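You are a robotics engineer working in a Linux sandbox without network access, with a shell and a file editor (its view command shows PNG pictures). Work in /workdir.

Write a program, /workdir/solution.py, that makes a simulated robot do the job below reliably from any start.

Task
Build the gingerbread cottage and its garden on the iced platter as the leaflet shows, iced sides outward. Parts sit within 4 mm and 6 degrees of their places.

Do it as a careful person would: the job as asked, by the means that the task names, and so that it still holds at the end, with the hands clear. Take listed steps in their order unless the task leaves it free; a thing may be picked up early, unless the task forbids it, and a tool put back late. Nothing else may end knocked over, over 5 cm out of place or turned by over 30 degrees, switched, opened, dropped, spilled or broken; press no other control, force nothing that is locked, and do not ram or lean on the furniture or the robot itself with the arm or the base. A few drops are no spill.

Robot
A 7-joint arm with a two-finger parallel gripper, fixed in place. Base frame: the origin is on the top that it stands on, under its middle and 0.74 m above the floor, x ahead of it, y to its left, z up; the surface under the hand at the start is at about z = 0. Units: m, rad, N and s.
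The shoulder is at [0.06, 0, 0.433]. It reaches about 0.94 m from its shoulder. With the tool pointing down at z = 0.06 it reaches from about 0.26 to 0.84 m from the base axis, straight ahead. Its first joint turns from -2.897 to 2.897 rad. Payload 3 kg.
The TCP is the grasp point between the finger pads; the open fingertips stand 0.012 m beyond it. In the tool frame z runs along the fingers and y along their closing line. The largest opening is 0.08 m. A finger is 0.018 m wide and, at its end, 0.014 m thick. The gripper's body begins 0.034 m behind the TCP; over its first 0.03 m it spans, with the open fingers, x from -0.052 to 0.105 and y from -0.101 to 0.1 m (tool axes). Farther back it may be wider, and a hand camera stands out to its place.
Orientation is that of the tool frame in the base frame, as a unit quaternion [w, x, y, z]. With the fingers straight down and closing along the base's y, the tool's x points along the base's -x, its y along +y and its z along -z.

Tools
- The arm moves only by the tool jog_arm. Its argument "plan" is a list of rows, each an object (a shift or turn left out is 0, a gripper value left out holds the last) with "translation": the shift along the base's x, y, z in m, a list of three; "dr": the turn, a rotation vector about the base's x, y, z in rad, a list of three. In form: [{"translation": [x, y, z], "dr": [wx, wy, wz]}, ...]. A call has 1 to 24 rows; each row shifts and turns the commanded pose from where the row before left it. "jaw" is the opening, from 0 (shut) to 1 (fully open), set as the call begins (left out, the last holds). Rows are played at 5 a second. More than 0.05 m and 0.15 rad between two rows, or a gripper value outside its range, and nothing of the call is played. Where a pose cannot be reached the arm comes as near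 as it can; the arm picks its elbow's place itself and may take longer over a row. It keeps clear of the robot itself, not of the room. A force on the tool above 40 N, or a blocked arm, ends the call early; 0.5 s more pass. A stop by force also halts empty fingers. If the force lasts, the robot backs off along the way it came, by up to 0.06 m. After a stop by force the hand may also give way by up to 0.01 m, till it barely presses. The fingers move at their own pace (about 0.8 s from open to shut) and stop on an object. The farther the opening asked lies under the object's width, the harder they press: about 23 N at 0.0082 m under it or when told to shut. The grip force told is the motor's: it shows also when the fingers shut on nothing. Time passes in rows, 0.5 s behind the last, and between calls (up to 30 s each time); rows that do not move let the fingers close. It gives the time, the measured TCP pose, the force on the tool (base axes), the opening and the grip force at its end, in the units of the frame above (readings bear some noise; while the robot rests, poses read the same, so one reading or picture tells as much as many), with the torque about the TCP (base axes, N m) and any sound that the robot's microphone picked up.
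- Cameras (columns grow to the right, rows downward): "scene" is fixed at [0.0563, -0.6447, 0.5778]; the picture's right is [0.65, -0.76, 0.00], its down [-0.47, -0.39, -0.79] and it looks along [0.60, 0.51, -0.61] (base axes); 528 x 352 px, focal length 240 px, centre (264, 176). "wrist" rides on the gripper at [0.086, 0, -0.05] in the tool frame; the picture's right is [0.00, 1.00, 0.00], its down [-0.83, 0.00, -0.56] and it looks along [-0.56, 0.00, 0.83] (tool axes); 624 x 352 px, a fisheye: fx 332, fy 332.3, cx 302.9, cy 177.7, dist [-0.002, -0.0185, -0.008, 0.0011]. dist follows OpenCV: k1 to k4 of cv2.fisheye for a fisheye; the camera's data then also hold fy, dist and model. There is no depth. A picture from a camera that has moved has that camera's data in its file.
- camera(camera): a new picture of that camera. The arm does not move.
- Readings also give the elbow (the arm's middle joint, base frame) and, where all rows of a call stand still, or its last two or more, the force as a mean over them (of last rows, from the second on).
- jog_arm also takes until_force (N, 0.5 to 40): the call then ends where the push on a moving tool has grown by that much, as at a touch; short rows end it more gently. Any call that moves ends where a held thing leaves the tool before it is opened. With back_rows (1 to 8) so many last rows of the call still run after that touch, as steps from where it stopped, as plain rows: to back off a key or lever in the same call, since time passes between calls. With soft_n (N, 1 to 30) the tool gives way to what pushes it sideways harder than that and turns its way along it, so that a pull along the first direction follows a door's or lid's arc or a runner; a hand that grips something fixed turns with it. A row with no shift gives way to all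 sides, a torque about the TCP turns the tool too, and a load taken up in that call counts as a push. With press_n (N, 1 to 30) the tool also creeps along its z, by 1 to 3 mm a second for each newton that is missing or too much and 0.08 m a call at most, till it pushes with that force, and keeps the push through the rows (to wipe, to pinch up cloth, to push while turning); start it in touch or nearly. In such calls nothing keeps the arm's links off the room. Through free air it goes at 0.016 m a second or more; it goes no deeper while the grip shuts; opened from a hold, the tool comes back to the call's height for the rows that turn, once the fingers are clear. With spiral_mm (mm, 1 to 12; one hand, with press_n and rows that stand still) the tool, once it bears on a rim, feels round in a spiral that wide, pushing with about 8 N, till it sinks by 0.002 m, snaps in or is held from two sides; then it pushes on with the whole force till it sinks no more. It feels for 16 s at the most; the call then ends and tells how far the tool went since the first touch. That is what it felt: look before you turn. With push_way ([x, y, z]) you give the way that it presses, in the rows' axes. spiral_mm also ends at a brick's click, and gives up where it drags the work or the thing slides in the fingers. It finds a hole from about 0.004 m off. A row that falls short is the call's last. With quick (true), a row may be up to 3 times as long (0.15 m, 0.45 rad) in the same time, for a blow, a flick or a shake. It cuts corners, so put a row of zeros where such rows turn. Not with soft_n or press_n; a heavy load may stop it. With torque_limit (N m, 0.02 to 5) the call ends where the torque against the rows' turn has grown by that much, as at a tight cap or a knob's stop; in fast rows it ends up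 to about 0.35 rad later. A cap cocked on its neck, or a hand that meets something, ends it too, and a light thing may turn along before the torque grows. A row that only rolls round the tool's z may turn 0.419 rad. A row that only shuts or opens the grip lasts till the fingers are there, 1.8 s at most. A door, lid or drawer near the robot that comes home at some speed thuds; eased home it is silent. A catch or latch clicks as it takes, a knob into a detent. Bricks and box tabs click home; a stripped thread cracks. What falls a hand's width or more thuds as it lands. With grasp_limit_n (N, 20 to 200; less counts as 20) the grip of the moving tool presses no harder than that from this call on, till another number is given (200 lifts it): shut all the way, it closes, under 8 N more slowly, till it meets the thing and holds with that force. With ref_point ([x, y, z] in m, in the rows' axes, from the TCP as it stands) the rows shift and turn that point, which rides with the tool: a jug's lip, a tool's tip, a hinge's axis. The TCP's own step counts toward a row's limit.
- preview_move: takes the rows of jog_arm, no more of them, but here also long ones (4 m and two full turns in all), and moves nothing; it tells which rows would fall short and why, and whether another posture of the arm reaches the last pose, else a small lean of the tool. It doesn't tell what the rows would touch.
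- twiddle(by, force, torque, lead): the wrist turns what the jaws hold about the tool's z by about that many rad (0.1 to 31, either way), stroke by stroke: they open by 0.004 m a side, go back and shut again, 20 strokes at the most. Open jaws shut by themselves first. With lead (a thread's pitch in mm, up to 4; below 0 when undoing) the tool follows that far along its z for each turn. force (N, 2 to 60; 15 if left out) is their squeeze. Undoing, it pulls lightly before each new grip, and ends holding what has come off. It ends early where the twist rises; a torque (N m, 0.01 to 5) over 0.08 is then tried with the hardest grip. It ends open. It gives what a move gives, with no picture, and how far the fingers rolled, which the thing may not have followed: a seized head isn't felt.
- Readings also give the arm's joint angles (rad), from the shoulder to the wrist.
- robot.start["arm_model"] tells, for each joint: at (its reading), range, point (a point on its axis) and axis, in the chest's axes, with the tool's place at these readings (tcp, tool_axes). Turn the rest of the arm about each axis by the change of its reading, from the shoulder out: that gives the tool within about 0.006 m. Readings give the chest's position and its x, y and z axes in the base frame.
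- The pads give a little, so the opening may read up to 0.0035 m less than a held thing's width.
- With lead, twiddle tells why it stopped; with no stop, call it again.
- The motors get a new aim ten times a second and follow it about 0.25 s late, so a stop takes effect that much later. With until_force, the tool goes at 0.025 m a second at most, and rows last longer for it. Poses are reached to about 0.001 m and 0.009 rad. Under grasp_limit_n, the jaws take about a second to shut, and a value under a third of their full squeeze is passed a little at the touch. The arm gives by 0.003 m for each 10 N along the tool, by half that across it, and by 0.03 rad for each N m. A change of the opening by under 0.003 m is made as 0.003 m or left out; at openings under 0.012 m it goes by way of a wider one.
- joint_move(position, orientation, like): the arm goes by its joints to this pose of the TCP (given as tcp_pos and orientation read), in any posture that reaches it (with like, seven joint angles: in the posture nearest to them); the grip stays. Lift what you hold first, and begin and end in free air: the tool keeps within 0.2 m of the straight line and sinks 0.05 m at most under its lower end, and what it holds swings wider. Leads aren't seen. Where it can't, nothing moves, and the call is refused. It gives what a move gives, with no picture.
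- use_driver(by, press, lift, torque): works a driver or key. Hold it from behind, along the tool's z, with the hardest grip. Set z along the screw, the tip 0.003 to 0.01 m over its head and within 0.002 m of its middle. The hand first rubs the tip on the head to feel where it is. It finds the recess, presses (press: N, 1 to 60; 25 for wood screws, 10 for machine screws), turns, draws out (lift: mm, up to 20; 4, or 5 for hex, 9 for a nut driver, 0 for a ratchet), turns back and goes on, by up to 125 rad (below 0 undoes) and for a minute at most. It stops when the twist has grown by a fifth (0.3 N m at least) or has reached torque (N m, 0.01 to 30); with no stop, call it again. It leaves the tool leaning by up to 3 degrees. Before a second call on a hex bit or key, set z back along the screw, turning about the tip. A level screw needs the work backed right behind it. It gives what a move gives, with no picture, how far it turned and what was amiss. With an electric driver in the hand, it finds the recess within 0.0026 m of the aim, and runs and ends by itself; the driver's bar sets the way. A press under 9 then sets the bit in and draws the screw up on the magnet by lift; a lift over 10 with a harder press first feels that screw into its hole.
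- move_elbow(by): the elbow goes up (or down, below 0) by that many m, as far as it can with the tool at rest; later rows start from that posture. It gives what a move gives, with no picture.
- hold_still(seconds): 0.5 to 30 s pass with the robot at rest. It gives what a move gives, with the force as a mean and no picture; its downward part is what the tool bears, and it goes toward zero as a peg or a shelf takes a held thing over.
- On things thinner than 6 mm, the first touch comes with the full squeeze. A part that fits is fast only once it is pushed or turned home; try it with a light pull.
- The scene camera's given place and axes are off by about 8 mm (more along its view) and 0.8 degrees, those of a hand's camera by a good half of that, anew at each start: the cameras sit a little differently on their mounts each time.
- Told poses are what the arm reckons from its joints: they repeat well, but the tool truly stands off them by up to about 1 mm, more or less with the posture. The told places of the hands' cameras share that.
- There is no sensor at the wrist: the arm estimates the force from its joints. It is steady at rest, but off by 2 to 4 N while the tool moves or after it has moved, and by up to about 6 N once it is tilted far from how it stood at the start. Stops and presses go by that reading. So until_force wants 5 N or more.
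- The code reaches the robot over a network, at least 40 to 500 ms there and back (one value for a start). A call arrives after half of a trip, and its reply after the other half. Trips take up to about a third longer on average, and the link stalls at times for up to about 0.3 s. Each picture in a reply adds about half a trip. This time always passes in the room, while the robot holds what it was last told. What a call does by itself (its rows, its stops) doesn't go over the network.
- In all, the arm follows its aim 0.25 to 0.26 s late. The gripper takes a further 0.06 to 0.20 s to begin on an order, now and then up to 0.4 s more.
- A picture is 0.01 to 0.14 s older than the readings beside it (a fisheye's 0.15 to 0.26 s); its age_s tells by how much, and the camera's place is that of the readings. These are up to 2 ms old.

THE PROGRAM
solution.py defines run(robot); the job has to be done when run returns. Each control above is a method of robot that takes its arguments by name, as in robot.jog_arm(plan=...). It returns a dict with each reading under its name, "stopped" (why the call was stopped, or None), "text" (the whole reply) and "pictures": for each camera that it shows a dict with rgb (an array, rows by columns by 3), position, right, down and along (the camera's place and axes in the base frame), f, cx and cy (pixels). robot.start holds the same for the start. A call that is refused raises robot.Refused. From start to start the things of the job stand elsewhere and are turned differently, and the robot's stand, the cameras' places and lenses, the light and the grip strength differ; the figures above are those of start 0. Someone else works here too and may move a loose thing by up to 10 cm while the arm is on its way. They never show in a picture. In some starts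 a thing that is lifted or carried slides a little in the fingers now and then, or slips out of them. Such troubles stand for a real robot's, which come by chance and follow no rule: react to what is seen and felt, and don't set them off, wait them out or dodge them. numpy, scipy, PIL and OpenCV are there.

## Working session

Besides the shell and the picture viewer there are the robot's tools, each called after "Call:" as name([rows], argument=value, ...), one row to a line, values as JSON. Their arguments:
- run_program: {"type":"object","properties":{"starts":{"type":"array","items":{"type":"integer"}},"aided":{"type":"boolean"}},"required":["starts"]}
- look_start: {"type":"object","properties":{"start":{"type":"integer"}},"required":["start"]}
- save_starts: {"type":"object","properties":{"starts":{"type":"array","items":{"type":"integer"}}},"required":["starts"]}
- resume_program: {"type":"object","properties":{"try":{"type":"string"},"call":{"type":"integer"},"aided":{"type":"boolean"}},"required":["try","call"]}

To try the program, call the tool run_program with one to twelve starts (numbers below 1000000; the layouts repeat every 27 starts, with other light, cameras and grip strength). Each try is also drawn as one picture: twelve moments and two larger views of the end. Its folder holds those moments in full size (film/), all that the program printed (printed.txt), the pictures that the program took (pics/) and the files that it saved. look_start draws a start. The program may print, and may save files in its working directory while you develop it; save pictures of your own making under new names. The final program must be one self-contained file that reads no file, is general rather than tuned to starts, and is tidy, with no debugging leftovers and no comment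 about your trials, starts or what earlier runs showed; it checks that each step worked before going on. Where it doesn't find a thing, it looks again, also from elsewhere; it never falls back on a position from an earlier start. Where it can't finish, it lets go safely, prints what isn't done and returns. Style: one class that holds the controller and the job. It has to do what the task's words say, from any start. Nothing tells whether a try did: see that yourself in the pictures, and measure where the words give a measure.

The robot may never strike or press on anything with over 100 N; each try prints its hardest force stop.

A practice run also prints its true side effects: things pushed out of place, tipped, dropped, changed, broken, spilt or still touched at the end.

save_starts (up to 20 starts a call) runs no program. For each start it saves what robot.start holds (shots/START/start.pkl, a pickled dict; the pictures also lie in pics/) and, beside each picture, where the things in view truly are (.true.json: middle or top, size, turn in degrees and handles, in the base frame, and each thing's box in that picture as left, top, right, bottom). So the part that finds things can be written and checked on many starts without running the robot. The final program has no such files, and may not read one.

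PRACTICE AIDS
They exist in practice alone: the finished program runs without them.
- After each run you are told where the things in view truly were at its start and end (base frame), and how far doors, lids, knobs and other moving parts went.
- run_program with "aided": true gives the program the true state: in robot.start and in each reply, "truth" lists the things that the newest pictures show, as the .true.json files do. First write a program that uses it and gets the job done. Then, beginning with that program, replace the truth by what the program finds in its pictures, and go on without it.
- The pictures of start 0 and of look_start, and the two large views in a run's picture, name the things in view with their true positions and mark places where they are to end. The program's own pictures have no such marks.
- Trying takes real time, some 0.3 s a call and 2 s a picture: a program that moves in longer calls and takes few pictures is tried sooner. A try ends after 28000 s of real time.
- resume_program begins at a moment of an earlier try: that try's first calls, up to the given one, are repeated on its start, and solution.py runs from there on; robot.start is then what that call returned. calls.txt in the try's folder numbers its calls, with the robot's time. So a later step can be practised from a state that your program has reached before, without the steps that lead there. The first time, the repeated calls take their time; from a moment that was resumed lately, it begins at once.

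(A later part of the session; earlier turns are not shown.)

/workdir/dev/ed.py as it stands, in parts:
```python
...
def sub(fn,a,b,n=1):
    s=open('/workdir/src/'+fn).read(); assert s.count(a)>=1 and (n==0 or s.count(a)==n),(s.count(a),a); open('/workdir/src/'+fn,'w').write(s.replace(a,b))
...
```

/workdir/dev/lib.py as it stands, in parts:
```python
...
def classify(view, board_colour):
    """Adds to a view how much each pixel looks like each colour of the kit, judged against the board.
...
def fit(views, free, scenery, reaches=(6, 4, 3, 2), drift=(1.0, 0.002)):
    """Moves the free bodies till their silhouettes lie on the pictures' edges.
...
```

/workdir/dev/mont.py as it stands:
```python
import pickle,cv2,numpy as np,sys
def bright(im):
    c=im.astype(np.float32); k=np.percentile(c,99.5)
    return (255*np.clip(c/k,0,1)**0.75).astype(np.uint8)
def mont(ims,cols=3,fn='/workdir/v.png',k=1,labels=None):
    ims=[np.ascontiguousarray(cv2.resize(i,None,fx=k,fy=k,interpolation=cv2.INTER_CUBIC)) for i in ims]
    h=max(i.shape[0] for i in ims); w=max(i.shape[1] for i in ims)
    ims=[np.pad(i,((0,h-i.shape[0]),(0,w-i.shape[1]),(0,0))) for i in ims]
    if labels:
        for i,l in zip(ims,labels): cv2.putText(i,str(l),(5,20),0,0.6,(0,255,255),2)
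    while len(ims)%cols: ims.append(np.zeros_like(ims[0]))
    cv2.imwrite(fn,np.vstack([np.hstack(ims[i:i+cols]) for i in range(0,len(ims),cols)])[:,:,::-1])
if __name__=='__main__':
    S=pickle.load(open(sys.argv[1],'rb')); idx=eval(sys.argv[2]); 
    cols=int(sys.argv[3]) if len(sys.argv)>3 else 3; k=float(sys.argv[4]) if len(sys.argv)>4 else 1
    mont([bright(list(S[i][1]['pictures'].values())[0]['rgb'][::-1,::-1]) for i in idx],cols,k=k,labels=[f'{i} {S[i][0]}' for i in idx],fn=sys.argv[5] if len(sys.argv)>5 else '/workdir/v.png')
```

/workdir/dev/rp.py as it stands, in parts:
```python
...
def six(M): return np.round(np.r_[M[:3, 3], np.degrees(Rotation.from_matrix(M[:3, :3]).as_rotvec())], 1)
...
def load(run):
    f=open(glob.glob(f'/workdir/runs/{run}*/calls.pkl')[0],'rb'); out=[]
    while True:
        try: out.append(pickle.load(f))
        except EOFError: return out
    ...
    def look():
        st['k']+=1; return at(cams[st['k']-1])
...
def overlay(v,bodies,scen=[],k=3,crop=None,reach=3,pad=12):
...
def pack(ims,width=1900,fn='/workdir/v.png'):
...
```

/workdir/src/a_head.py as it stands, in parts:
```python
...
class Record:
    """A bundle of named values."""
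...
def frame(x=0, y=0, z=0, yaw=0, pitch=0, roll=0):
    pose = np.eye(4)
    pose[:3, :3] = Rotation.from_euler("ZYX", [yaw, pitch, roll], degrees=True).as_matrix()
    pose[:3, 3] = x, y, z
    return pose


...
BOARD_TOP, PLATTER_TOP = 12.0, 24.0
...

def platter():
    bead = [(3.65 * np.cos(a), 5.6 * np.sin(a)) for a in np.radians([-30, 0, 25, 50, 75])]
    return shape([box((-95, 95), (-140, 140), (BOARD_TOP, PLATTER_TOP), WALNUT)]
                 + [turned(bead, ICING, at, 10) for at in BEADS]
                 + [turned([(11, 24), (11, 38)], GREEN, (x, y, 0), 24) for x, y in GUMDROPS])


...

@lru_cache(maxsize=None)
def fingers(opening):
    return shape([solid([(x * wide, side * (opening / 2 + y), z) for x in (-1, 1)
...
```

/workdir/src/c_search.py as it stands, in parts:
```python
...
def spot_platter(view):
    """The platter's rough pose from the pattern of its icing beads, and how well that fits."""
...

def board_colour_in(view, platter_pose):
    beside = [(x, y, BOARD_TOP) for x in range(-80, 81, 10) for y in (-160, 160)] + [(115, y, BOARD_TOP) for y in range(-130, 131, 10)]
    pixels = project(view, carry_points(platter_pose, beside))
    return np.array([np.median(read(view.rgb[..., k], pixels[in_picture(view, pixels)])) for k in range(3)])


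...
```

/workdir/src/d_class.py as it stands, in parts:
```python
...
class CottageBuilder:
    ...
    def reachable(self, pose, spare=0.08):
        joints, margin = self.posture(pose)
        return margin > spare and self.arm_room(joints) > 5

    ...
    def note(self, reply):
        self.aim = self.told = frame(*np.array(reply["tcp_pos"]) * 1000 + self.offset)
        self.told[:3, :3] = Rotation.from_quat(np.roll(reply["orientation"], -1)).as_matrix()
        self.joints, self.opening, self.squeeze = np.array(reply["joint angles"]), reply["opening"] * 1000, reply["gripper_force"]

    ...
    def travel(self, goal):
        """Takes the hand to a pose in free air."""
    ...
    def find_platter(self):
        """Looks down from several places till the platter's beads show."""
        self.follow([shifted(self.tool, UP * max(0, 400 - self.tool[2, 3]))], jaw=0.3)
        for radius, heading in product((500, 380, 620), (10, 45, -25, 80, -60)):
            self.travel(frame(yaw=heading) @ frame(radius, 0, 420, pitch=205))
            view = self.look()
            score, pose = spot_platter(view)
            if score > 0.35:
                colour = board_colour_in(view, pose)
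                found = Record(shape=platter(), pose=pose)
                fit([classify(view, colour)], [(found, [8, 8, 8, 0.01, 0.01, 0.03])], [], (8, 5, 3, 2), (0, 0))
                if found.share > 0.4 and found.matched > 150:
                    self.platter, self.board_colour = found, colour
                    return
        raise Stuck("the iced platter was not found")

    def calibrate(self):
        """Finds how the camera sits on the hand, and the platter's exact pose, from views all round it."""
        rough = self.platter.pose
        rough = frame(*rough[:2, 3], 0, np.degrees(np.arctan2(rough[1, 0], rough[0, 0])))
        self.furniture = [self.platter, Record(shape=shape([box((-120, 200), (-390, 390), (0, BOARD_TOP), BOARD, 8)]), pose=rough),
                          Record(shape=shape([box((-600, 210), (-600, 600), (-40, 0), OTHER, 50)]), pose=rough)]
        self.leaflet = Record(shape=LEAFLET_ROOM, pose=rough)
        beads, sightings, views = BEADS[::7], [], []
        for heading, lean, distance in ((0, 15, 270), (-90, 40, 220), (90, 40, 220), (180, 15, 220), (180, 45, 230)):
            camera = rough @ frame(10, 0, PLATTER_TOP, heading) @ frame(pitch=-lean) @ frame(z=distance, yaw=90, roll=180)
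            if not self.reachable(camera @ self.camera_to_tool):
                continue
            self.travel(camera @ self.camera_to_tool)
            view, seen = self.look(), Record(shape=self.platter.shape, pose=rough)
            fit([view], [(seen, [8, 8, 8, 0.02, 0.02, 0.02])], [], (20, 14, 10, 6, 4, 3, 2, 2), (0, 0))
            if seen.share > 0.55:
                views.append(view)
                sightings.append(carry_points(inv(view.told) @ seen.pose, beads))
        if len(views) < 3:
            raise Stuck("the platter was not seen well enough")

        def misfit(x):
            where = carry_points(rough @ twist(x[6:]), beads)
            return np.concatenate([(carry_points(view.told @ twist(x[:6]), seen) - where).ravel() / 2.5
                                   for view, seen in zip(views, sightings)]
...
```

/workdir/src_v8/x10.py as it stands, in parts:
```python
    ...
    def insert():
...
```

```bash
cd /workdir; cat src/e_dev.py src/e_run.py src/x0.py src/x6.py src/x11.py src/mk.sh; cat dev/rp.py dev/ed.py dev/sm.sh dev/lg.sh
```

```text
import pickle, time, traceback
CAP = 1500
class Proxy:
    def __init__(s, r):
        s.r = r; s.start = r.start; s.Refused = r.Refused; s.n = 0; s.t = 0; s.t0 = time.time(); s.truth = {}; s.last = r.start
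        if 'wrist' not in s.start['pictures']: s.start = dict(s.start, pictures=r.camera(camera='wrist')['pictures'])
        s.f = open('log.txt', 'w'); s.calls = open('calls.pkl', 'wb'); s.b = None; pickle.dump(('start', {}, s.start), s.calls)
    def log(s, *a):
        print(f'[{s.n} {s.t:.0f}]', *a, file=s.f, flush=True)
    def __getattr__(s, name):
        def call(**k):
            s.n += 1
            if s.n > CAP or time.time() - s.t0 > 4500: raise SystemExit('cap')
            try: r = getattr(s.r, name)(**k)
            except s.r.Refused as e:
                s.log('REFUSED', name, str(e)[:200]); pickle.dump((name, k, str(e)), s.calls); raise
            pickle.dump((name, k, r), s.calls); s.calls.flush(); s.t = r.get('t', s.t); s.last = r
            if r['stopped'] or 'heard' in r['text']: s.log('STOP', name, (r['stopped'] or '')[:130], r.get('wrist_force'), [l for l in r['text'].split('\n') if 'heard' in l])
            return r
        return call
def six(M): return np.round(np.r_[M[:3, 3], np.degrees(Rotation.from_matrix(M[:3, :3]).as_rotvec())], 1)
class Dev(CottageBuilder):
    def rel(s, M): return six(inv(s.platter.pose) @ M)
    def true(s, part):
        tr = s.robot.last.get('truth')
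        if not tr: return ''
        tr = tr if isinstance(tr, list) else tr['things']
        c = [t for t in tr if all(w in t['name'] for w in part.name.split())]
        if not c: return ''
        t = min(c, key=lambda t: norm(np.array(t['centre']) * 1000 - centre_of(part)))
        return f"true {np.round(carry_points(inv(s.platter.pose), np.array(t['centre']) * 1000))} y{t['yaw']} t{t['tilt']}"
    def calibrate(s):
        r = super().calibrate(); s.robot.log('cal', len(r), six(s.mount), six(s.platter.pose), s.board_colour.round(), s.offset.round(1)); return r
    def recognise(s, views, upright):
        t = time.time(); r = super().recognise(views, upright)
        for p in r: s.robot.log(' found', p.name, s.rel(p.pose), p.matched, round(p.share, 2), s.true(p))
        s.robot.log('recognise', len(views), upright, round(time.time() - t, 1)); return r
    def plan(s, part, goals):
        t = time.time()
        try: h, g = super().plan(part, goals)
        except Stuck as e: s.robot.log('NOPLAN', part.name, round(time.time() - t, 1)); raise
        s.robot.log('plan', part.name, 'grip', np.round(h.pose[:3, 3]), np.round(h.pose[:3, 2], 2), h.pose[:3, 1], 'goal', s.rel(g.pose), round(time.time() - t, 1)); return h, g
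    def locate(s, part, views):
        P = part.pose
        try: super().locate(part, views)
        finally: s.robot.log(' meas', part.name, s.rel(part.pose), 'd', six(inv(P) @ part.pose), part.matched, round(part.share, 2), 'arm', np.round((s.tool - s.told)[:3, 3], 1), s.true(part))
    def swing_to(s, goal, joints):
        if s.held: s.robot.log(' SWING with part')
        return super().swing_to(goal, joints)
    def pick(s, part, hold):
        super().pick(part, hold)
        if s.robot.last['gripper_force'] > 23 or not hold.by_faces: s.robot.log(' GRIPF', s.robot.last['gripper_force'], s.opening, s.true(part))
    def put_back(s, part):
        s.robot.log('PUTBACK', part.name); super().put_back(part)
    def find_again(s, part):
        s.robot.log('LOST', part.name); super().find_again(part)
    def settle(s, p, goal):
        s.robot.log(' release', s.rel(s.tool @ p.in_hand), 'arm', np.round((s.tool - s.told)[:3, 3], 1), s.platter.matched, round(s.platter.share, 2), s.true(p))
        super().settle(p, goal)
    def track_platter(s, views):
        P = s.platter.pose; super().track_platter(views)
        if P is not s.platter.pose: s.robot.log('PLATTER MOVED', six(inv(P) @ s.platter.pose))
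    def review(s, views):
        was = [bool(p.place) for p in s.parts]; super().review(views)
        s.robot.log('REVIEW', ' '.join(f"{p.name[:4]}:{getattr(p, 'share', 0):.2f}/{getattr(p, 'expected', 0)}" + ('' if p.found else '!LOST') + ('!OFF' if w and not p.place else '') for p, w in zip(s.parts, was)))
        s.robot.hold_still(seconds=0.5)
    def advance(s, target):
        try: super().advance(target)
        except (Stuck, Dropped) as e: s.robot.log('TROUBLE', repr(e)); raise
def run(robot):
    np.set_printoptions(suppress=True, linewidth=200); t = time.time(); P = Proxy(robot); b = Dev(P)
    try: b.build()
    except BaseException: P.log(traceback.format_exc()); print('EXC')
    P.log('end', round(time.time() - t))


def run(robot):
    CottageBuilder(robot).build()

RACK=[('door gable',-5,-285),('heart gable',-85,-285),('wall',0,250),('wall',80,250),('roof',80,-285),('roof',160,-285),('candy stick',165,0),('forked tree',-85,210),('arched tree',-85,315),('fence',160,210),('fence',160,315),('yellow lollipop',0,360),('pink lollipop',80,360)]
def nominal(b):
    W=b.platter.pose
    b.parts=[Record(name=m,shape=KINDS[m].shape,pose=W@frame(x,y,21 if 'stick' in m else 12),found=True,place=None,gripped=0,views=[],missed=[]) for m,x,y in RACK]
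    for p in b.parts: p.home=p.pose
    b.racks=[Record(shape=KINDS[p.name].rack,pose=p.pose.copy(),name=p.name) for p in b.parts if KINDS[p.name].rack]
def tr(P,name):
    t=P.last['truth']; t=t if isinstance(t,list) else t['things']; c=[x for x in t if all(w in x['name'] for w in name.split())]
    return c[0] if c else {'tilt':-1}

class Dropper(Dev):
    todrop=None
    def put(s, part, goal):
        s.armed = s.todrop is not None and part.name == s.todrop
        try: return super().put(part, goal)
        finally: s.armed=False
    def follow(s, poses, step=40, **o):
        if getattr(s,'armed',False) and s.held and len(poses)>4:
            s.armed=False; s.todrop=None; cut=int(s.r2.integers(0,len(poses)-2))
            super().follow(poses[:cut+1], step); h,s.held=s.held,None
            s.robot.log('DROPPING',h.name,cut,len(poses),s.rel(s.tool@h.in_hand))
            super().follow(poses[cut+1:cut+4], step, jaw=(s.opening+6)/80); s.held=h
            super().follow([], jaw=0)
        return super().follow(poses, step, **o)
def run(robot):
    global TRIES
    np.set_printoptions(suppress=True, linewidth=200); P = Proxy(robot); b = Dropper(P); TRIES=11; ALL=list(LEAFLET); res=[]
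    b.find_platter(); b.calibrate(); nominal(b); b.r2=np.random.default_rng(int(abs(b.mount[0,3])*1e5))
    for group in GROUPS:
        for k in group:
            target=ALL[k]; b.todrop=None if target.name=='roof' else target.name; n0=P.n; ok=False
            for _ in range(TRIES if 'lolli' not in target.name else 6):
                try: b.advance(target)
                except (Stuck,Dropped) as e:
                    if 'no grip' in str(e) or 'not found' in str(e): break
                except SystemExit: print(' '.join(res),'CAP'); return
                except BaseException: P.log(traceback.format_exc()); break
                ok=any(p.place is target or ('lolli' in p.name and p.name==target.name and p.found and p is not b.held and b.hole_of(p) is not None and b.hole_of(p)[2]>19) for p in b.parts)
                if ok: break
            res.append(f'{k}:{"ok" if ok else "FAIL"}({P.n-n0})'); P.log('RESULT',res[-1])
            if not ok:
                with suppress(Stuck,Dropped):
                    if b.held: b.put_back(b.held)
                b.held=None; b.parts=[p for p in b.parts if p.found]
                for p in b.parts:
                    if p.name==target.name and not p.place and gap(p.pose,p.home)[0]>10: p.name0=p.name; b.racks.append(Record(shape=p.shape,pose=p.pose)); b.parts.remove(p); break
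                break
    print(' '.join(res)); P.log('end')
GROUPS=[range(7),(7,8),(9,),(10,),(11,),(12,)]

class Dropper(Dev):
    todrop=()
    def put(s, part, goal):
        k=13-len(s.open_steps()); s.armed = k in s.todrop and part.name==LEAFLET[k].name
        if s.armed: s.todrop.remove(k)
        try: return super().put(part, goal)
        finally: s.armed=False
    def follow(s, poses, step=40, **o):
        if getattr(s,'armed',False) and s.held and len(poses)>4:
            s.armed=False; cut=int(s.r2.integers(0,len(poses)-2))
            super().follow(poses[:cut+1], step); h,s.held=s.held,None
            s.robot.log('DROPPING',h.name,cut,len(poses),s.rel(s.tool@h.in_hand))
            super().follow(poses[cut+1:cut+4], step, jaw=(s.opening+6)/80); s.held=h
            super().follow([], jaw=0)
        return super().follow(poses, step, **o)
    def survey(s, views):
        s.r2=np.random.default_rng(int(abs(s.mount[0,3])*1e5)); s.todrop=[int(k) for k in s.r2.permutation(DROPS)[:NDROP] if s.r2.uniform()<PDROP]; s.robot.log('TODROP',s.todrop)
        super().survey(views)
def run(robot):
    np.set_printoptions(suppress=True, linewidth=200); t = time.time(); P = Proxy(robot); b = Dropper(P)
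    try: b.build()
    except BaseException: P.log(traceback.format_exc()); print('EXC')
    P.log('end', round(time.time() - t))
DROPS=[0,1,2,3,6,7,8,9,10,11,12]; NDROP=1; PDROP=.5; CAP=900
cd /workdir/src; cat a_head.py b_cam.py c_kit.py c_search.py d_class.py > ../dev/lib.py; cat ../dev/lib.py ${1:-e_dev.py} $2 > ../solution.py; python3 -c "import ast;ast.parse(open('/workdir/solution.py').read())"
import sys,pickle,time,glob
exec(open('/workdir/dev/lib.py').read())
def six(M): return np.round(np.r_[M[:3, 3], np.degrees(Rotation.from_matrix(M[:3, :3]).as_rotvec())], 1)
from mont import mont,bright
np.set_printoptions(precision=2,suppress=True,linewidth=200)
def load(run):
    f=open(glob.glob(f'/workdir/runs/{run}*/calls.pkl')[0],'rb'); out=[]
    while True:
        try: out.append(pickle.load(f))
        except EOFError: return out
def things(tr): return tr if isinstance(tr,list) else tr['things']
def rebuild(C,upto=None):
    """builder with calibration from the first calls; returns builder and {call index: view}"""
    class R:
        start=C[0][2]; Refused=Exception
    if 'wrist' not in R.start['pictures']:
        i=[c[0] for c in C].index('camera'); R.start=dict(C[i-1][2],pictures=C[i][2]['pictures'],arm_model=R.start['arm_model'])
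    b=CottageBuilder(R); cams=[i for i,c in enumerate(C) if c[0]=='camera']; st={'k':0}
    def prev(i):
        while C[i][0]=='camera' or isinstance(C[i][2],str): i-=1
        return C[i][2]
    def cam(camera):
        return C[st['i']][2]
    R.camera=staticmethod(cam); look0=b.look
    def at(i):
        st['i']=i; b.note(prev(i)); return look0()
    def look():
        st['k']+=1; return at(cams[st['k']-1])
    b.look=look; b.travel=lambda *a,**k:None; b.follow=lambda *a,**k:True; b.set_jaws=lambda *a:None
    b.find_platter(); b.cal=b.calibrate(); b.at=at; b.cams=cams; b.st=st
    return b
def overlay(v,bodies,scen=[],k=3,crop=None,reach=3,pad=12):
    im=cv2.resize(bright(v.rgb),None,fx=k,fy=k,interpolation=cv2.INTER_CUBIC); allp=[]
    for b in bodies:
        s=match_outline(v,b,scen+bodies+[hand_in(v)],reach); allp.append(s.all)
        for p in s.all: cv2.circle(im,tuple(np.round((p+.5)*k-.5).astype(int)),1,(0,0,255),-1)
        for p,o in zip(project(v,s.points),s.offset): cv2.circle(im,tuple(np.round((p+.5)*k-.5).astype(int)),1,(0,255,255) if abs(o)<0.7 else (255,0,255) if o>0 else (255,255,0),-1)
    if crop is None:
        a=np.concatenate(allp); crop=np.r_[np.maximum(a.min(0)-pad,0),a.max(0)+pad].astype(int) if len(a) else (0,0,50,50)
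    return im[crop[1]*k:crop[3]*k,crop[0]*k:crop[2]*k][::-1,::-1]
def pack(ims,width=1900,fn='/workdir/v.png'):
    rows=[[]]
    for i in ims:
        if sum(j.shape[1]+4 for j in rows[-1])+i.shape[1]>width and rows[-1]: rows.append([])
        rows[-1].append(i)
    out=[]
    for r in rows:
        h=max(i.shape[0] for i in r); o=np.hstack([np.pad(i,((0,h-i.shape[0]+4),(0,4),(0,0))) for i in r])[:,:width]; out.append(np.pad(o,((0,0),(0,width-o.shape[1]),(0,0))))
    cv2.imwrite(fn,np.vstack(out)[:,:,::-1])
def pics(C,idx,cols=3,k=1): mont([bright(C[i][2]['pictures']['wrist']['rgb'][::-1,::-1]) for i in idx],cols,k=k,labels=idx)
def tool_of(r):
    M=frame(*np.array(r['tcp_pos'])*1000); M[:3,:3]=Rotation.from_quat(np.roll(r['orientation'],-1)).as_matrix(); return M
def track(C,name,a,b):
    last=None
    for i in range(a,min(b,len(C))):
        n,k,r=C[i]
        if isinstance(r,str) or 'tcp_pos' not in r: continue
        T=tool_of(r); c=[t for t in things(r['truth']) if name in t['name']]
        if not c: continue
        t=min(c,key=lambda t:norm(np.array(t['centre'])*1000-T[:3,3])); p=np.array(t['centre'])*1000
        print(i,r['t'],np.round(T[:3,3],1),'op',round(r['opening']*1000,1),'in tool',np.round(carry_points(inv(T),p),1),t['yaw'],t['tilt'],'F',r['wrist_force'],'S' if r['stopped'] else '')
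LAYS={0:(520,235,0),1:(420,335,0),2:(520,185,0),4:(498.5,-95.5,-45),9:(470,285,0),22:(470,235,0)}
for a,bs in{0:(10,14,17,18,24,25),1:(7,),2:(3,8,11,13,15,16,19,20,21,26),4:(5,6,12),22:(23,)}.items():
    for b in bs: LAYS[b]=LAYS[a]
def WOF(run): x,y,a=LAYS[int(run.split('start')[1])%27]; return frame(x,y,0,a)
RACK=[('door gable',-5,-285),('heart gable',-85,-285),('wall',0,250),('wall',80,250),('roof',80,-285),('roof',160,-285),('candy stick',165,0),('forked tree',-85,210),('arched tree',-85,315),('fence',160,210),('fence',160,315),('yellow lollipop',0,360),('pink lollipop',80,360)]
def nominal(b,n):
    W=b.platter.pose
    b.parts=[Record(name=m,shape=KINDS[m].shape,pose=W@frame(x,y,21 if 'stick' in m else 12),found=True,place=None,gripped=0,views=[],missed=[]) for m,x,y in RACK]
    b.racks=[Record(shape=KINDS[p.name].rack,pose=p.pose.copy(),name=p.name) for p in b.parts if KINDS[p.name].rack]
    for p,tg in zip(b.parts[:n],LEAFLET): p.pose=W@tg.pose; p.place=tg
    for p,(m,x,y) in zip(b.parts,RACK): p.home=W@frame(x,y,21 if 'stick' in m else 12)
import re
def sub(fn,a,b,n=1):
    s=open('/workdir/src/'+fn).read(); assert s.count(a)>=1 and (n==0 or s.count(a)==n),(s.count(a),a); open('/workdir/src/'+fn,'w').write(s.replace(a,b))
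def method(name,text,fn='d_class.py',ind='    '):
    s=open('/workdir/src/'+fn).read()
    m=re.search(r'^(%s@[^\n]*\n)?%sdef %s\(.*?(?=\n\n+%s(def |# |@)|\n\n+[A-Za-z#@]|\n*\Z)'%(ind,ind,name,ind),s,re.S|re.M); assert m,name
    open('/workdir/src/'+fn,'w').write(s[:m.start()]+text.strip('\n')+s[m.end():] if text.strip() else s[:m.start()].rstrip('\n')+s[m.end():])
def func(name,text,fn): method(name,text,fn,'')
# summary of a batch
for d in /workdir/runs/$1_*; do echo "== $(basename $d) $(tail -1 $d/log.txt | cut -c1-60) $(cat $d/printed.txt | tr '\n' ' ' | cut -c1-110)"; grep -E "TROUBLE|DROPPING|Error|SWING" $d/log.txt | sed -E "s/TROUBLE //; s/Stuck\('the //; s/'\)//; s/Dropped.*/DROP/; s/^\[([0-9]+) [0-9]+\]/\1/; s/ \[.*//" | head -${2:-9} | tr '\n' ';'; echo " lolli: $(grep -c 'plan yellow' $d/log.txt) $(grep -c 'plan pink' $d/log.txt)"; done
# lg.sh RUN from to : compact log
awk -v a=${2:-0} -v b=${3:-99999} '{n=substr($1,2)+0; if (n>=a && n<=b) print}' /workdir/runs/$1*/log.txt | sed -E 's/^\[([0-9]+) [0-9]+\]/\1/; s/ +/ /g; s/\[ /[/g; s/\.( |\])/\1/g; s/-0( |\])/0\1/g; s/stopped in row ([0-9]+): the force on the tool changed by as much as was asked[^[]*/touch r\1 /; s/REVIEW.*/REVIEW/' | grep -v "^[0-9]* recognise" | cut -c1-${4:-170}
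```

```bash
cd /workdir; cp -r src src_v9; cat runs/041_start225/log.txt | tail; cat runs/041_start225/printed.txt | tail -8; cat runs/041_start225/calls.txt | head -30; grep -h "cal " runs/04[01]*/log.txt runs/037*/log.txt | cut -c1-150
```

```text
  File "solution.py", line 1587, in run
    b.find_platter(); b.calibrate(); nominal(b); b.r2=np.random.default_rng(int(abs(b.mount[0,3])*1e5))
                      ~~~~~~~~~~~^^
  File "solution.py", line 1517, in calibrate
    r = super().calibrate(); s.robot.log('cal', len(r), six(s.mount), six(s.platter.pose), s.board_colour.round(), s.offset.round(1)); return r
  File "solution.py", line 982, in calibrate
    raise Stuck("the platter was not seen well enough")
<run_path>.Stuck: the platter was not seen well enough
1 1.2 s jog_arm
2 4.0 s joint_move
3 5.7 s jog_arm
4 5.8 s camera
5 11.4 s jog_arm
6 11.5 s camera
7 12.9 s jog_arm
8 15.9 s joint_move
9 17.1 s jog_arm
10 17.2 s camera
11 18.8 s jog_arm
12 21.1 s joint_move
13 22.3 s jog_arm
14 22.4 s camera
15 23.8 s jog_arm
16 25.9 s joint_move
17 27.1 s jog_arm
18 27.2 s camera
[21 39] cal 5 [ 0.3 -1.2  0.3  0.1  0.1  0.1] [470.3 233.5  -0.   -0.   -0.   -0.1] [67. 74. 60.] [-0.4 -0.5  0. ]
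[21 34] cal 5 [-2.1 -0.7  2.4  0.   0.1  0.3] [469.9 286.3  -0.1   0.   -0.    0.2] [107. 113.  94.] [-0.7  0.7 -0.6]
[17 26] cal 4 [ 2.5  1.2  2.5 -0.4 -0.2 -0.2] [520.  235.7  -0.   -0.   -0.   -0. ] [87. 90. 69.] [ 0.1  0.6 -0.3]
[21 41] cal 5 [ 2.4 -2.9 -0.  -0.2  0.5  0.4] [520.4 185.2  -0.1   0.   -0.    0.3] [69. 78. 63.] [-0.3 -0.6 -0.4]
[18 33] cal 4 [-0.7 -0.6 -7.   0.1 -0.2  0. ] [497.3 -95.6  -0.2  -0.   -0.  -45.1] [85. 92. 74.] [-0.7 -0.1  0.3]
[18 26] cal 4 [ -2.2   0.4 -14.3  -0.1   0.1   0.1] [420.7 334.6  -0.1  -0.   -0.   -0.3] [72. 72. 56.] [ 0.7 -0.7 -0.1]
[17 24] cal 4 [4.8 1.8 3.3 0.5 0.5 0.2] [470.6 236.2  -0.1   0.   -0.   -0. ] [85. 90. 71.] [ 0.3  0.5 -0.1]
[21 34] cal 4 [ 1.5  5.4  5.4 -0.2  0.3  0.1] [519.3 185.8   0.   -0.   -0.   -0.1] [55. 62. 51.] [-0.5  0.8 -0.1]
[21 33] cal 5 [-0.   0.2 -6.4  0.1  0.1 -0.1] [497.5 -95.6  -0.1  -0.    0.  -45.1] [72. 73. 58.] [-0.8 -0.2  0.1]
[21 33] cal 5 [  4.3  -0.7 -11.    0.1  -0.1   0.1] [520.5 186.4  -0.1   0.   -0.    0.2] [ 96. 101.  74.] [ 0.4  0.5 -0.5]
[23 35] cal 5 [-2.9  2.1 -4.9 -0.2 -0.3 -0.1] [519.7 236.2  -0.1   0.   -0.   -0.1] [90. 99. 75.] [-0.6  0.6 -0.4]
[21 41] cal 5 [ 0.6 -0.  -1.6  0.1  0.1 -0. ] [520.4 184.9   0.   -0.   -0.    0. ] [88. 79. 56.] [ 0.5  0.6 -0.1]
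[21 32] cal 5 [ 1.3 -0.1  0.9 -0.2  0.3  0.1] [519.1 185.7  -0.1   0.   -0.   -0.1] [78. 91. 74.] [-0.9  0.2 -0.4]
[22 40] cal 5 [-4.6  0.4 -2.9  0.2 -0.4 -0.2] [520.4 234.   -0.2  -0.   -0.   -0.2] [108. 115.  91.] [ 0.4 -0.9 -0.5]
[21 35] cal 5 [ 0.4 -2.2  1.2  0.5  0.1  0. ] [518.7 234.7  -0.3  -0.    0.    0.1] [108. 118.  99.] [-1.1 -0.2 -0.6]
[21 32] cal 5 [ 3.4  3.6  4.1 -0.3  0.4  0.2] [520.4 186.6  -0.1   0.   -0.    0.3] [68. 71. 56.] [-0.2  0.9 -0.8]
[21 33] cal 5 [-2.1  1.2 -6.1  0.  -0.  -0.1] [520.9 186.3  -0.2   0.   -0.   -0.2] [80. 88. 65.] [ 0.1  0.6 -0.6]
[21 38] cal 5 [-2.6  0.9 -0.1 -0.2  0.2  0.4] [470.1 234.6  -0.1   0.   -0.    0.1] [73. 73. 55.] [-0.3 -0.7 -0.2]
[21 40] cal 5 [ 2.6 -2.3 -8.9  0.4  0.1  0. ] [419.3 335.6  -0.1   0.   -0.    0. ] [90. 91. 69.] [-0.8  0.1 -0.1]
```

```bash
cd /workdir/dev; cat > t71.py <<'E'
from rp import *
C=load('041_start225')
class R:
    start=C[0][2]; Refused=Exception
b=CottageBuilder(R); cams=[i for i,c in enumerate(C) if c[0]=='camera']
ims=[]
for k,i in enumerate(cams):
    j=i
    while C[j][0]=='camera': j-=1
    b.note(C[j][2]); R.camera=staticmethod(lambda camera:C[i][2]); v=b.look()
    if k==0:
        sc,pose=spot_platter(v); col=board_colour_in(v,pose); f=Record(shape=platter(),pose=pose)
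        fit([classify(v,col)],[(f,[8,8,8,.01,.01,.03])],[],(8,5,3,2),(0,0)); print(sc,col,six(f.pose),f.share,f.matched); b.board_colour=col
        rough=f.pose; rough=frame(*rough[:2,3],0,np.degrees(np.arctan2(rough[1,0],rough[0,0]))); ims.append(overlay(v,[f],k=2,crop=(0,0,624,352)))
    else:
        s=Record(shape=f.shape,pose=rough); fit([v],[(s,[8,8,8,.02,.02,.02])],[],(20,14,10,6,4,3,2,2),(0,0)); print(i,six(s.pose),s.share,s.matched,s.expected)
        ims.append(overlay(v,[s],k=2))
pack(ims)
E
OMP_NUM_THREADS=1 python3 t71.py
```

```text
0.7912313 [86.63 95.1  75.15] [463.4 283.    4.8   0.1   0.1  -0.1] 0.8731884057971014 723
6 [464.2 283.9   2.9   0.3   0.2  -0.1] 0.9366754617414248 710 758
10 [471.7 277.2   0.4  -0.5  -0.   -0.2] 0.8528528528528528 568 666
14 [475.5 285.5   1.2   0.4  -0.1  -0.6] 0.5445026178010471 416 764
18 [464.6 286.1  -6.8  -0.8  -3.9  -0.7] 0.20583941605839415 141 685
```

View /workdir/v.png

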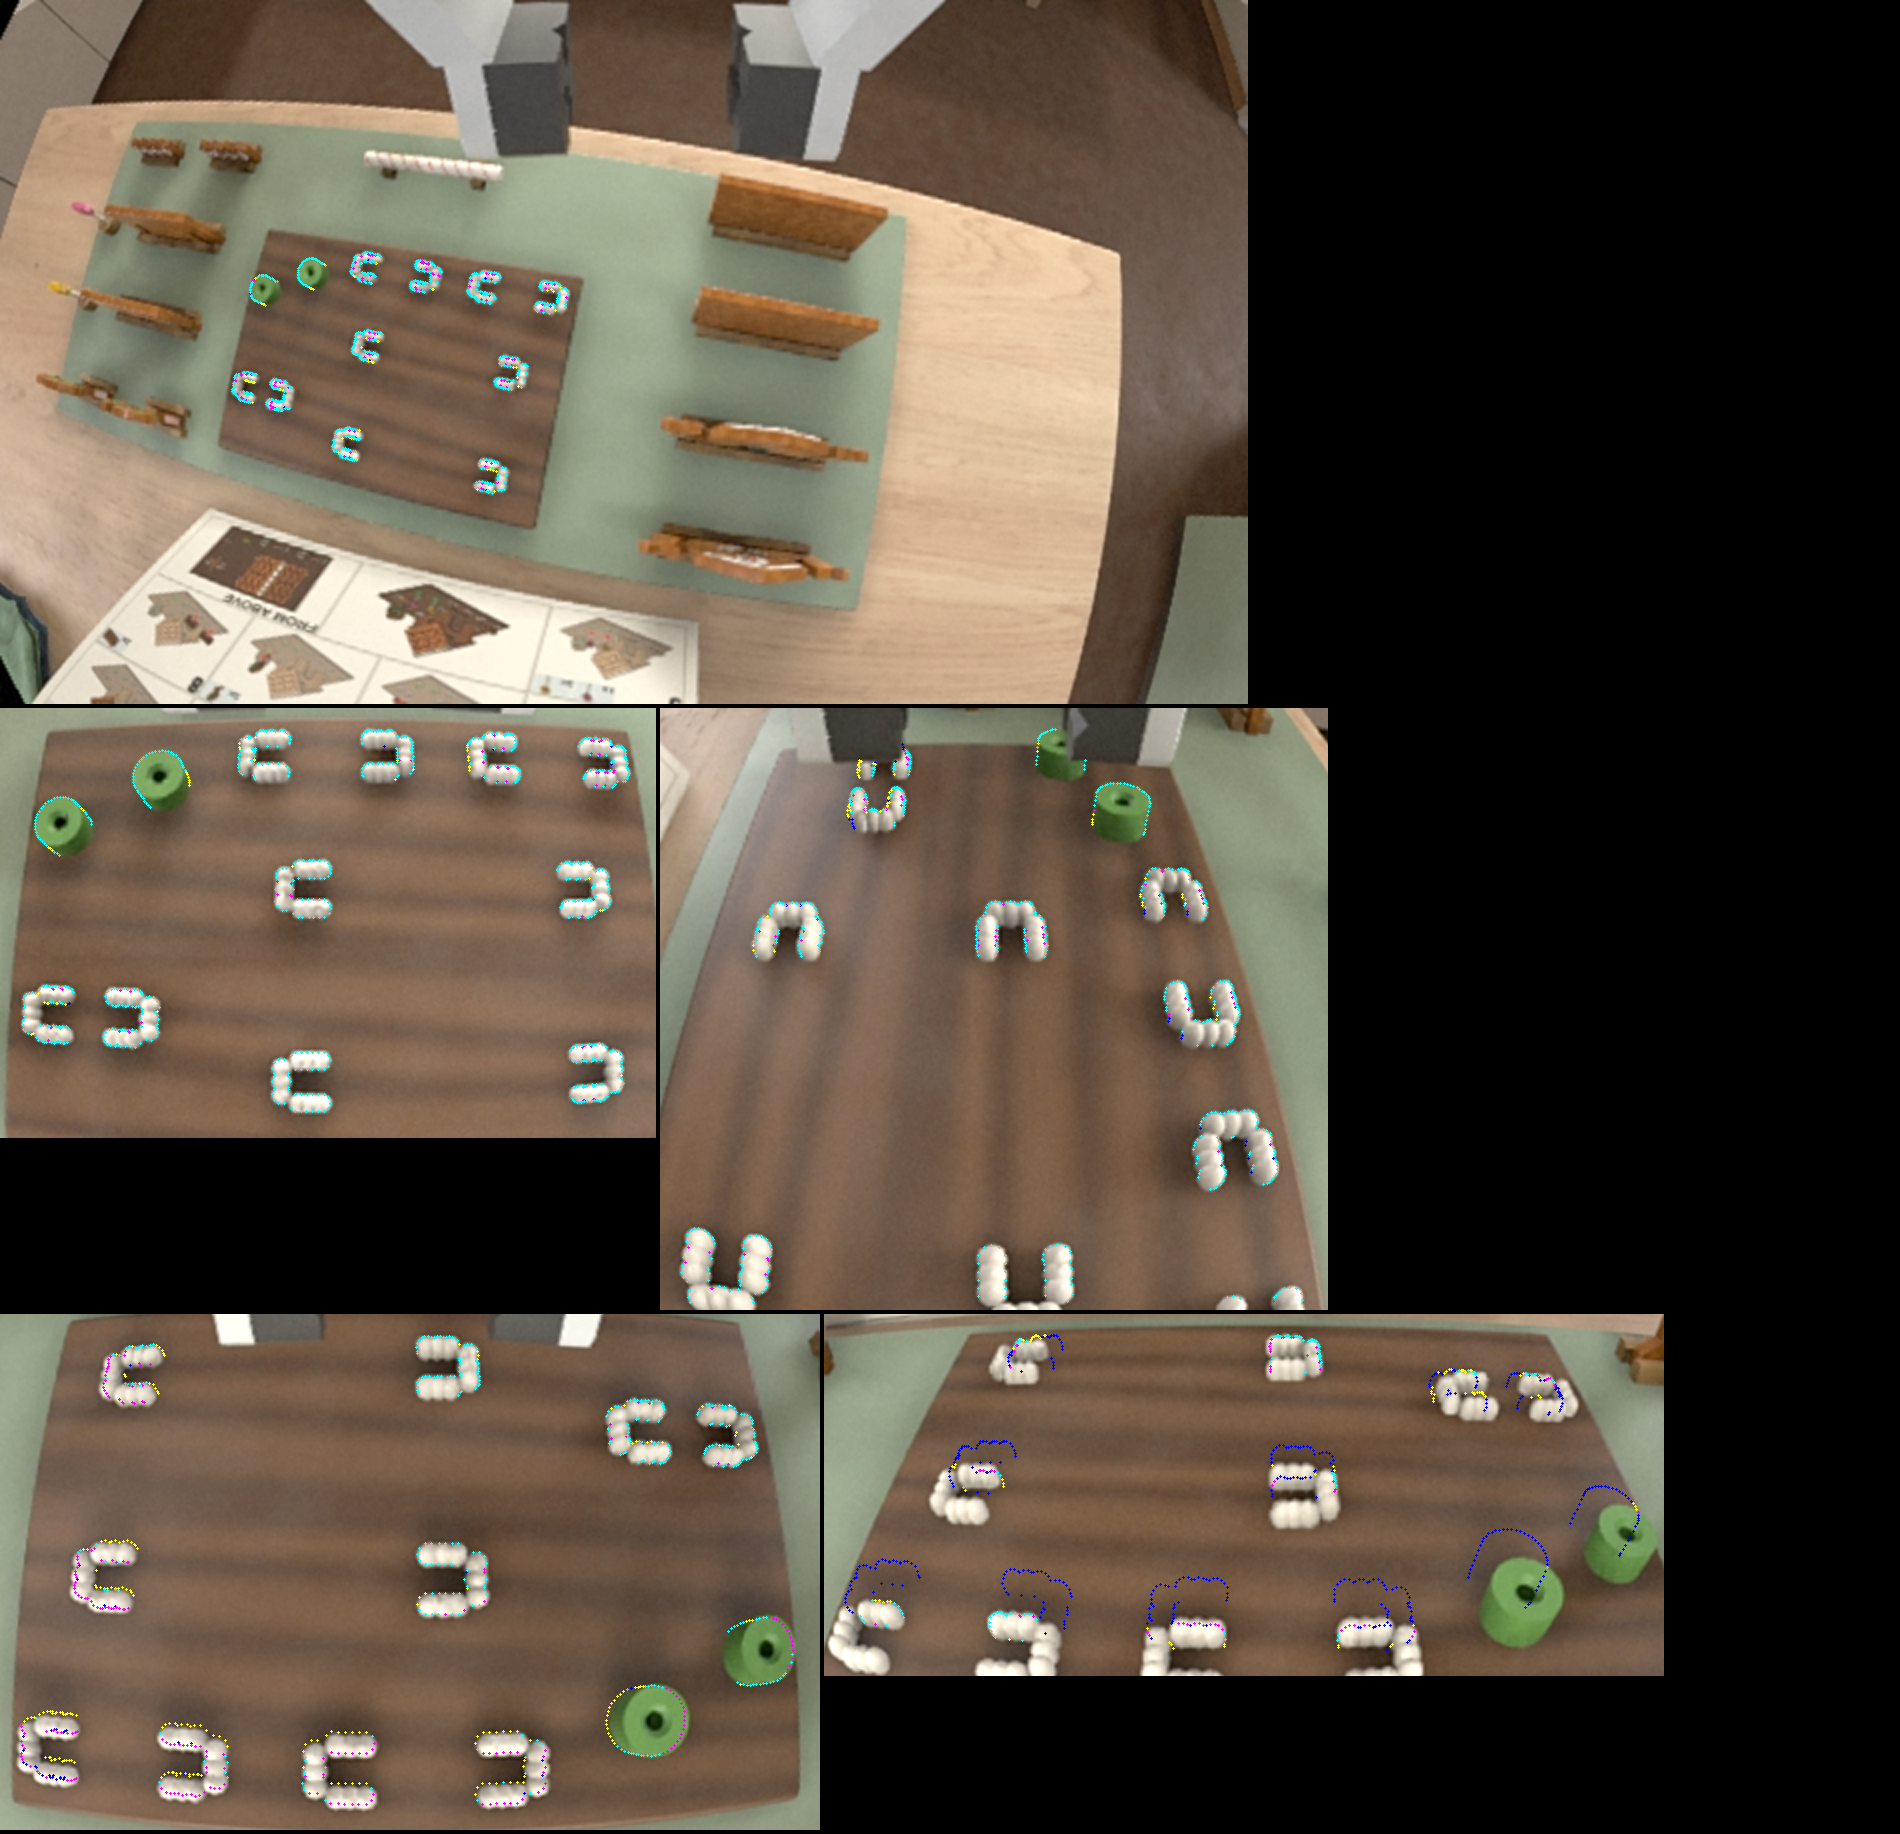

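```bash
cd /workdir/dev; cat > /tmp/e.py <<'E'
import sys; sys.path.insert(0,'/workdir/dev')
from ed import *
sub('d_class.py','''            camera = rough @ frame(10, 0, PLATTER_TOP, heading) @ frame(pitch=-lean) @ frame(z=distance, yaw=90, roll=180)
            if not self.reachable(camera @ self.camera_to_tool):
                continue
            self.travel(camera @ self.camera_to_tool)
            view, seen = self.look(), Record(shape=self.platter.shape, pose=rough)
            fit([view], [(seen, [8, 8, 8, 0.02, 0.02, 0.02])], [], (20, 14, 10, 6, 4, 3, 2, 2), (0, 0))
            if seen.share > 0.55:
''','''            tools = [rough @ frame(10, 0, PLATTER_TOP, heading) @ frame(pitch=less - lean) @ frame(z=distance, yaw=90, roll=180)
                     @ self.camera_to_tool for less in (0, 12, 24)]
            with suppress(Stuck, StopIteration):
                self.travel(next(filter(self.reachable, tools)))
            view = self.look()
            seen = max((sight_platter(view, guess) for guess in (rough, spot_platter(view)[1])), key=lambda seen: seen.share)
            if seen.share > 0.6:
''')
sub('c_search.py','''def board_colour_in(''','''def sight_platter(view, guess):
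    """The platter as one view shows it, fitted from a guess at its pose."""
    seen = Record(shape=platter(), pose=guess)
    for reaches in ((14, 10, 6, 4), (6, 4, 3, 2, 2)):
        fit([view], [(seen, [8, 8, 8, 0.02, 0.02, 0.02])], [], reaches, (0, 0))
    return seen


def board_colour_in(''')
sub('a_head.py','def platter():','@lru_cache(maxsize=None)\ndef platter():')
E
python3 /tmp/e.py; sh ../src/mk.sh; cat > t71.py <<'E'
from rp import *
for run in sorted(glob.glob('/workdir/runs/04[01]_*'))+sorted(glob.glob('/workdir/runs/037_*'))[:5]:
    run=run.split('/')[-1]
    f=open(f'/workdir/runs/{run}/calls.pkl','rb'); C=[]
    for _ in range(24):
        try: C.append(pickle.load(f))
        except EOFError: break
    class R:
        start=C[0][2]; Refused=Exception
    b=CottageBuilder(R); cams=[i for i,c in enumerate(C) if c[0]=='camera']; out=[]; t=time.time()
    for k,i in enumerate(cams[:5]):
        j=i
        while C[j][0]=='camera': j-=1
        b.note(C[j][2]); R.camera=staticmethod(lambda camera:C[i][2]); v=b.look()
        if k==0:
            sc,pose=spot_platter(v); col=board_colour_in(v,pose); f=sight_platter(classify(v,col),pose); b.board_colour=col
            rough=f.pose; rough=frame(*rough[:2,3],0,np.degrees(np.arctan2(rough[1,0],rough[0,0]))); out.append(f'{sc:.2f} {f.share:.2f} {f.matched}|')
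        else:
            sc,p=spot_platter(v); out.append('%.2f/%.2f(%.2f)'%(sight_platter(v,rough).share,sight_platter(v,p).share,sc))
    print(run,' '.join(out),round(time.time()-t,1))
E
OMP_NUM_THREADS=1 python3 t71.py
```

```text
040_start22 0.79 0.86 713| 0.93/0.93(0.92) 0.92/0.92(0.79) 0.86/0.86(0.72) 0.96/0.96(0.82) 3.1
040_start9 0.73 0.91 750| 0.73/0.73(0.87) 0.67/0.67(0.75) 0.74/0.74(0.69) 0.80/0.80(0.80) 3.0
041_start216 0.81 0.84 693| 0.87/0.87(0.91) 0.78/0.78(0.63) 0.93/0.93(0.83) 0.94/0.94(0.77) 2.9
041_start218 0.89 0.84 643| 0.93/0.93(0.90) 0.91/0.91(0.78) 0.86/0.86(0.73) 0.96/0.96(0.83) 2.9
041_start220 0.77 0.84 646| 0.95/0.95(0.86) 0.83/0.83(0.67) 0.94/0.94(0.79) 0.95/0.95(0.72) 2.9
041_start223 0.79 0.90 841| 0.92/0.92(0.75) 0.82/0.82(0.53) 0.93/0.93(0.63) 0.96/0.96(0.56) 3.0
041_start225 0.79 0.88 725| 0.94/0.94(0.89) 0.85/0.85(0.67) 0.27/0.96(0.85) 0.22/0.96(0.79) 3.1
041_start238 0.70 0.81 673| 0.92/0.92(0.90) 0.84/0.84(0.60) 0.94/0.94(0.83) 0.95/0.95(0.69) 3.1
037_start200 0.90 0.85 633| 0.93/0.93(0.91) 0.86/0.86(0.77) 0.26/0.85(0.69) 0.17/0.95(0.87) 3.0
037_start201 0.78 0.84 654| 0.91/0.91(0.87) 0.90/0.90(0.74) 0.81/0.81(0.65) 0.94/0.94(0.80) 3.1
037_start202 0.69 0.85 642| 0.73/0.73(0.79) 0.69/0.69(0.61) 0.68/0.68(0.60) 0.82/0.82(0.69) 3.0
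037_start203 0.87 0.81 667| 0.87/0.87(0.86) 0.85/0.85(0.69) 0.75/0.75(0.55) 0.90/0.90(0.77) 2.9
037_start204 0.82 0.85 647| 0.92/0.92(0.92) 0.92/0.92(0.77) 0.86/0.86(0.71) 0.96/0.96(0.82) 2.9
```

```bash
cd /workdir/dev; cat > /tmp/e.py <<'E'
import sys; sys.path.insert(0,'/workdir/dev')
from ed import *
sub('d_class.py','if seen.share > 0.6:','if seen.share > 0.55:')
sub('d_class.py','''                found = Record(shape=platter(), pose=pose)
                fit([classify(view, colour)], [(found, [8, 8, 8, 0.01, 0.01, 0.03])], [], (8, 5, 3, 2), (0, 0))
''','''                found = sight_platter(classify(view, colour), pose)
''')
E
python3 /tmp/e.py; sh ../src/mk.sh; for r in 216 218 220 223 238; do echo == $r; grep -E "DROPPING|LOST|found|recognise|RESULT" ../runs/041_start$r/log.txt | grep -v REVIEW | sed -E 's/^\[([0-9]+) [0-9]+\]/\1/; s/ +/ /g; s/\[ /[/g; s/\.( |\])/\1/g; s/recognise/rec/; s/False//' | awk '/DROPPING/{printf "\n%s %s %s:", $1,$3,$4; next} /rec /{printf " r%s@%s", $3,$1; next} /RESULT/{printf " =>%s", $3; next} /LOST/{printf " L"; next} /found/{n=split($0,a,"]"); split(a[2],c," "); printf " F(%s %s)", c[1],c[2]}'; echo; done
```

```text
== 216

28 door gable: L r5@61 r5@90 r5@107 F(791 0.66) r5@123 F(2107 0.68) r10@136 =>0:ok(145)
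178 heart gable: L F(1141 0.79) r5@196 F(2272 0.8) r10@209 =>1:ok(76)
251 wall 34: L F(834 0.87) r5@283 F(1640 0.86) r10@296 L F(972 0.89) r5@356 F(1901 0.89) r10@369 =>2:ok(161)
417 wall 18: L F(949 0.85) r5@437 F(1769 0.84) r10@451 =>3:ok(83) L F(492 0.77) r5@543 r10@557 F(376 0.76) r5@573 F(996 0.82) r10@586 L F(517 0.81) r5@665 F(1131 0.86) r10@680 L r5@759 r5@775 r5@791 r5@806 r5@823 F( ) =>4:FAIL(341)
839 forked tree: L F(777 0.78) r5@859 F(1535 0.77) r10@875 L F(805 0.8) r5@905 F(1618 0.8) r10@918 =>7:FAIL(95)
929 fence 18: L F(556 0.73) r5@947 F(1083 0.71) r10@963 =>9:ok(73)
1001 fence 10: L F(634 0.77) r5@1020 r10@1034 F(517 0.77) r5@1050 r10@1066 F(398 0.8) r5@1082 r10@1098 r5@1126 r5@1143 F( ) =>10:FAIL(152)
1157 yellow lollipop: L F(337 0.82) r5@1177 F(659 0.81) r10@1191 =>11:FAIL(48)
1203 pink lollipop: L F(347 0.94) r5@1223 F(697 0.93) r10@1238 L F(293 0.82) r5@1270 F(579 0.81) r10@1285 L F(280 0.82) r5@1313 F(557 0.81) r10@1329 =>12:FAIL(138)
== 218

32 door gable: L F(806 0.74) r5@78 F(1655 0.74) r10@93 =>0:ok(98)
131 heart gable: L F(1161 0.85) r5@149 r10@162 r5@178 F(1144 0.89) r5@192 F(2308 0.86) r10@204 =>1:ok(117)
253 wall 7: L F(1181 0.83) r5@273 F(2373 0.83) r10@289 =>2:ok(118)
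366 wall 6: L F(410 0.52) r5@386 F(737 0.47) r10@400 =>3:ok(178) =>4:ok(30) =>5:ok(29)
603 candy stick: L F(461 0.9) r5@622 r10@636 F(500 0.91) r5@652 F(1028 0.93) r10@666 =>6:ok(103)
710 forked tree: L F(787 0.8) r5@730 F(1541 0.77) r10@746 =>7:ok(147)
857 arched tree: L F(537 0.81) r5@879 F(1087 0.8) r10@894 =>8:ok(79)
932 fence 12: L F(727 0.86) r5@950 r10@963 r5@979 r5@995 r5@1011 F(95 0.48) r5@1026 r10@1041 F( ) =>9:FAIL(121)
1052 fence 5: L F(630 0.79) r5@1072 r10@1088 F(554 0.87) r5@1105 F(1318 0.86) r10@1121 =>10:ok(109)
1163 yellow lollipop: L F(334 0.87) r5@1183 F(691 0.9) r10@1199 L F(292 0.78) r5@1228 F(571 0.75) r10@1244 L F(293 0.77) r5@1271 F(592 0.78) r10@1285 =>11:FAIL(135)
1296 pink lollipop: L F(322 0.84) r5@1313 F(652 0.85) r10@1328 =>12:FAIL(43)
== 220

29 door gable: L F(1007 0.83) r5@75 F(1983 0.82) r10@89 =>0:ok(96)
130 heart gable: L F(1522 0.85) r5@150 F(2935 0.82) r10@163 L F(1538 0.89) r5@193 F(3069 0.88) r10@205 =>1:ok(148)
275 wall 36: L F(767 0.81) r5@308 F(1642 0.85) r10@323 L F(828 0.9) r5@445 F(1648 0.9) r10@460 =>2:ok(240)
515 wall 19: L F(713 0.86) r5@548 F(1481 0.9) r10@562 =>3:ok(91) L F(524 0.89) r5@640 F(1157 0.9) r10@653 L F(535 0.81) r5@709 F(1192 0.86) r10@724 L F(601 0.86) r5@771 F(1270 0.89) r10@783 L F(556 0.94) r5@852 F(1191 0.94) r10@866 L F(563 0.9) r5@914 r10@926 F(501 0.88) r5@942 F(1139 0.9) r10@954 =>4:FAIL(391)
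1000 forked tree: L F(700 0.83) r5@1021 F(1372 0.81) r10@1038 =>7:ok(82)
1079 arched tree: L F(913 0.87) r5@1100 F(1784 0.84) r10@1116 =>8:ok(108)
1186 fence 7: L F(669 0.87) r5@1204 r10@1219 F(681 0.86) r5@1235 F(1424 0.82) r10@1250 =>9:ok(107)
1291 fence 16: L F(708 0.81) r5@1311 F(261 0.52) r10@1326 L r5@1347 r5@1363 r5@1380 r5@1396
== 223

33 door gable: L F(1722 0.83) r5@52 F(3488 0.84) r10@67 F( ) F( ) L F(1533 0.74) r5@103 F(3158 0.76) r10@119 L F(1583 0.76) r5@147 F(3165 0.76) r10@163 =>0:ok(173)
207 heart gable: L F(1193 0.84) r5@226 F(2400 0.83) r10@240 =>1:ok(76)
280 wall 32: L F(895 0.86) r5@310 F(1799 0.86) r10@325 =>2:ok(117)
396 wall 2: L r5@417 r5@432 F(493 0.59) r5@448 r10@461 r5@488 r5@503 F( ) =>3:FAIL(119)
514 forked tree: L F(444 0.77) r5@534 F(927 0.77) r10@550 =>7:ok(75)
590 arched tree: L F(820 0.77) r5@609 F(1616 0.75) r10@622 =>8:ok(74)
664 fence 12: L r5@685 r5@700 r5@716 r5@731 F(187 0.43) r5@746 r10@762 F( ) =>9:FAIL(110)
773 fence 2: L r5@792 F(578 0.75) r5@807 F(791 0.67) r10@822 =>10:ok(89)
866 yellow lollipop: L F(364 0.9) r5@886 F(718 0.91) r10@901 L F(316 0.78) r5@927 F(616 0.77) r10@942 L F(311 0.79) r5@965 F(606 0.76) r10@980 =>11:FAIL(129)
991 pink lollipop: L F(377 0.94) r5@1010 F(745 0.93) r10@1025 =>12:FAIL(45)
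== 238

28 door gable: L F(1354 0.85) r5@49 F(2721 0.86) r10@63 =>0:ok(72)
105 heart gable: L F(992 0.79) r5@123 F(2073 0.8) r10@134 =>1:ok(79)
180 wall 3: L F(949 0.82) r5@200 F(1896 0.82) r10@214 =>2:ok(73)
253 wall 3: L F(997 0.79) r5@275 F(1958 0.78) r10@289 =>3:ok(76) L F(745 0.89) r5@344 F(1494 0.9) r10@359 =>4:FAIL(42)
375 forked tree: L F(704 0.84) r5@395 F(1241 0.85) r10@410 =>7:ok(80)
451 arched tree: L F(618 0.87) r5@471 F(1226 0.87) r10@487 =>8:ok(76)
527 fence 14: L F(686 0.79) r5@546 r10@561 r5@576 F(453 0.8) r5@591 F(1082 0.78) r10@606 =>9:ok(119)
645 fence 19: L F(582 0.82) r5@665 F(1178 0.82) r10@683 L F(613 0.86) r5@712 r10@727 F(438 0.86) r5@743 r10@758 F(217 0.84) r5@775 F(832 0.85) r10@789 =>10:ok(186)
833 yellow lollipop: L F(317 0.85) r5@853 F(628 0.85) r10@868 =>11:ok(85)
920 pink lollipop: L F(349 0.93) r5@939 F(700 0.93) r10@953 L F(282 0.78) r5@983 F(578 0.78) r10@997 L F(264 0.74) r5@1027 F(526 0.74) r10@1040 =>12:FAIL(135)
```

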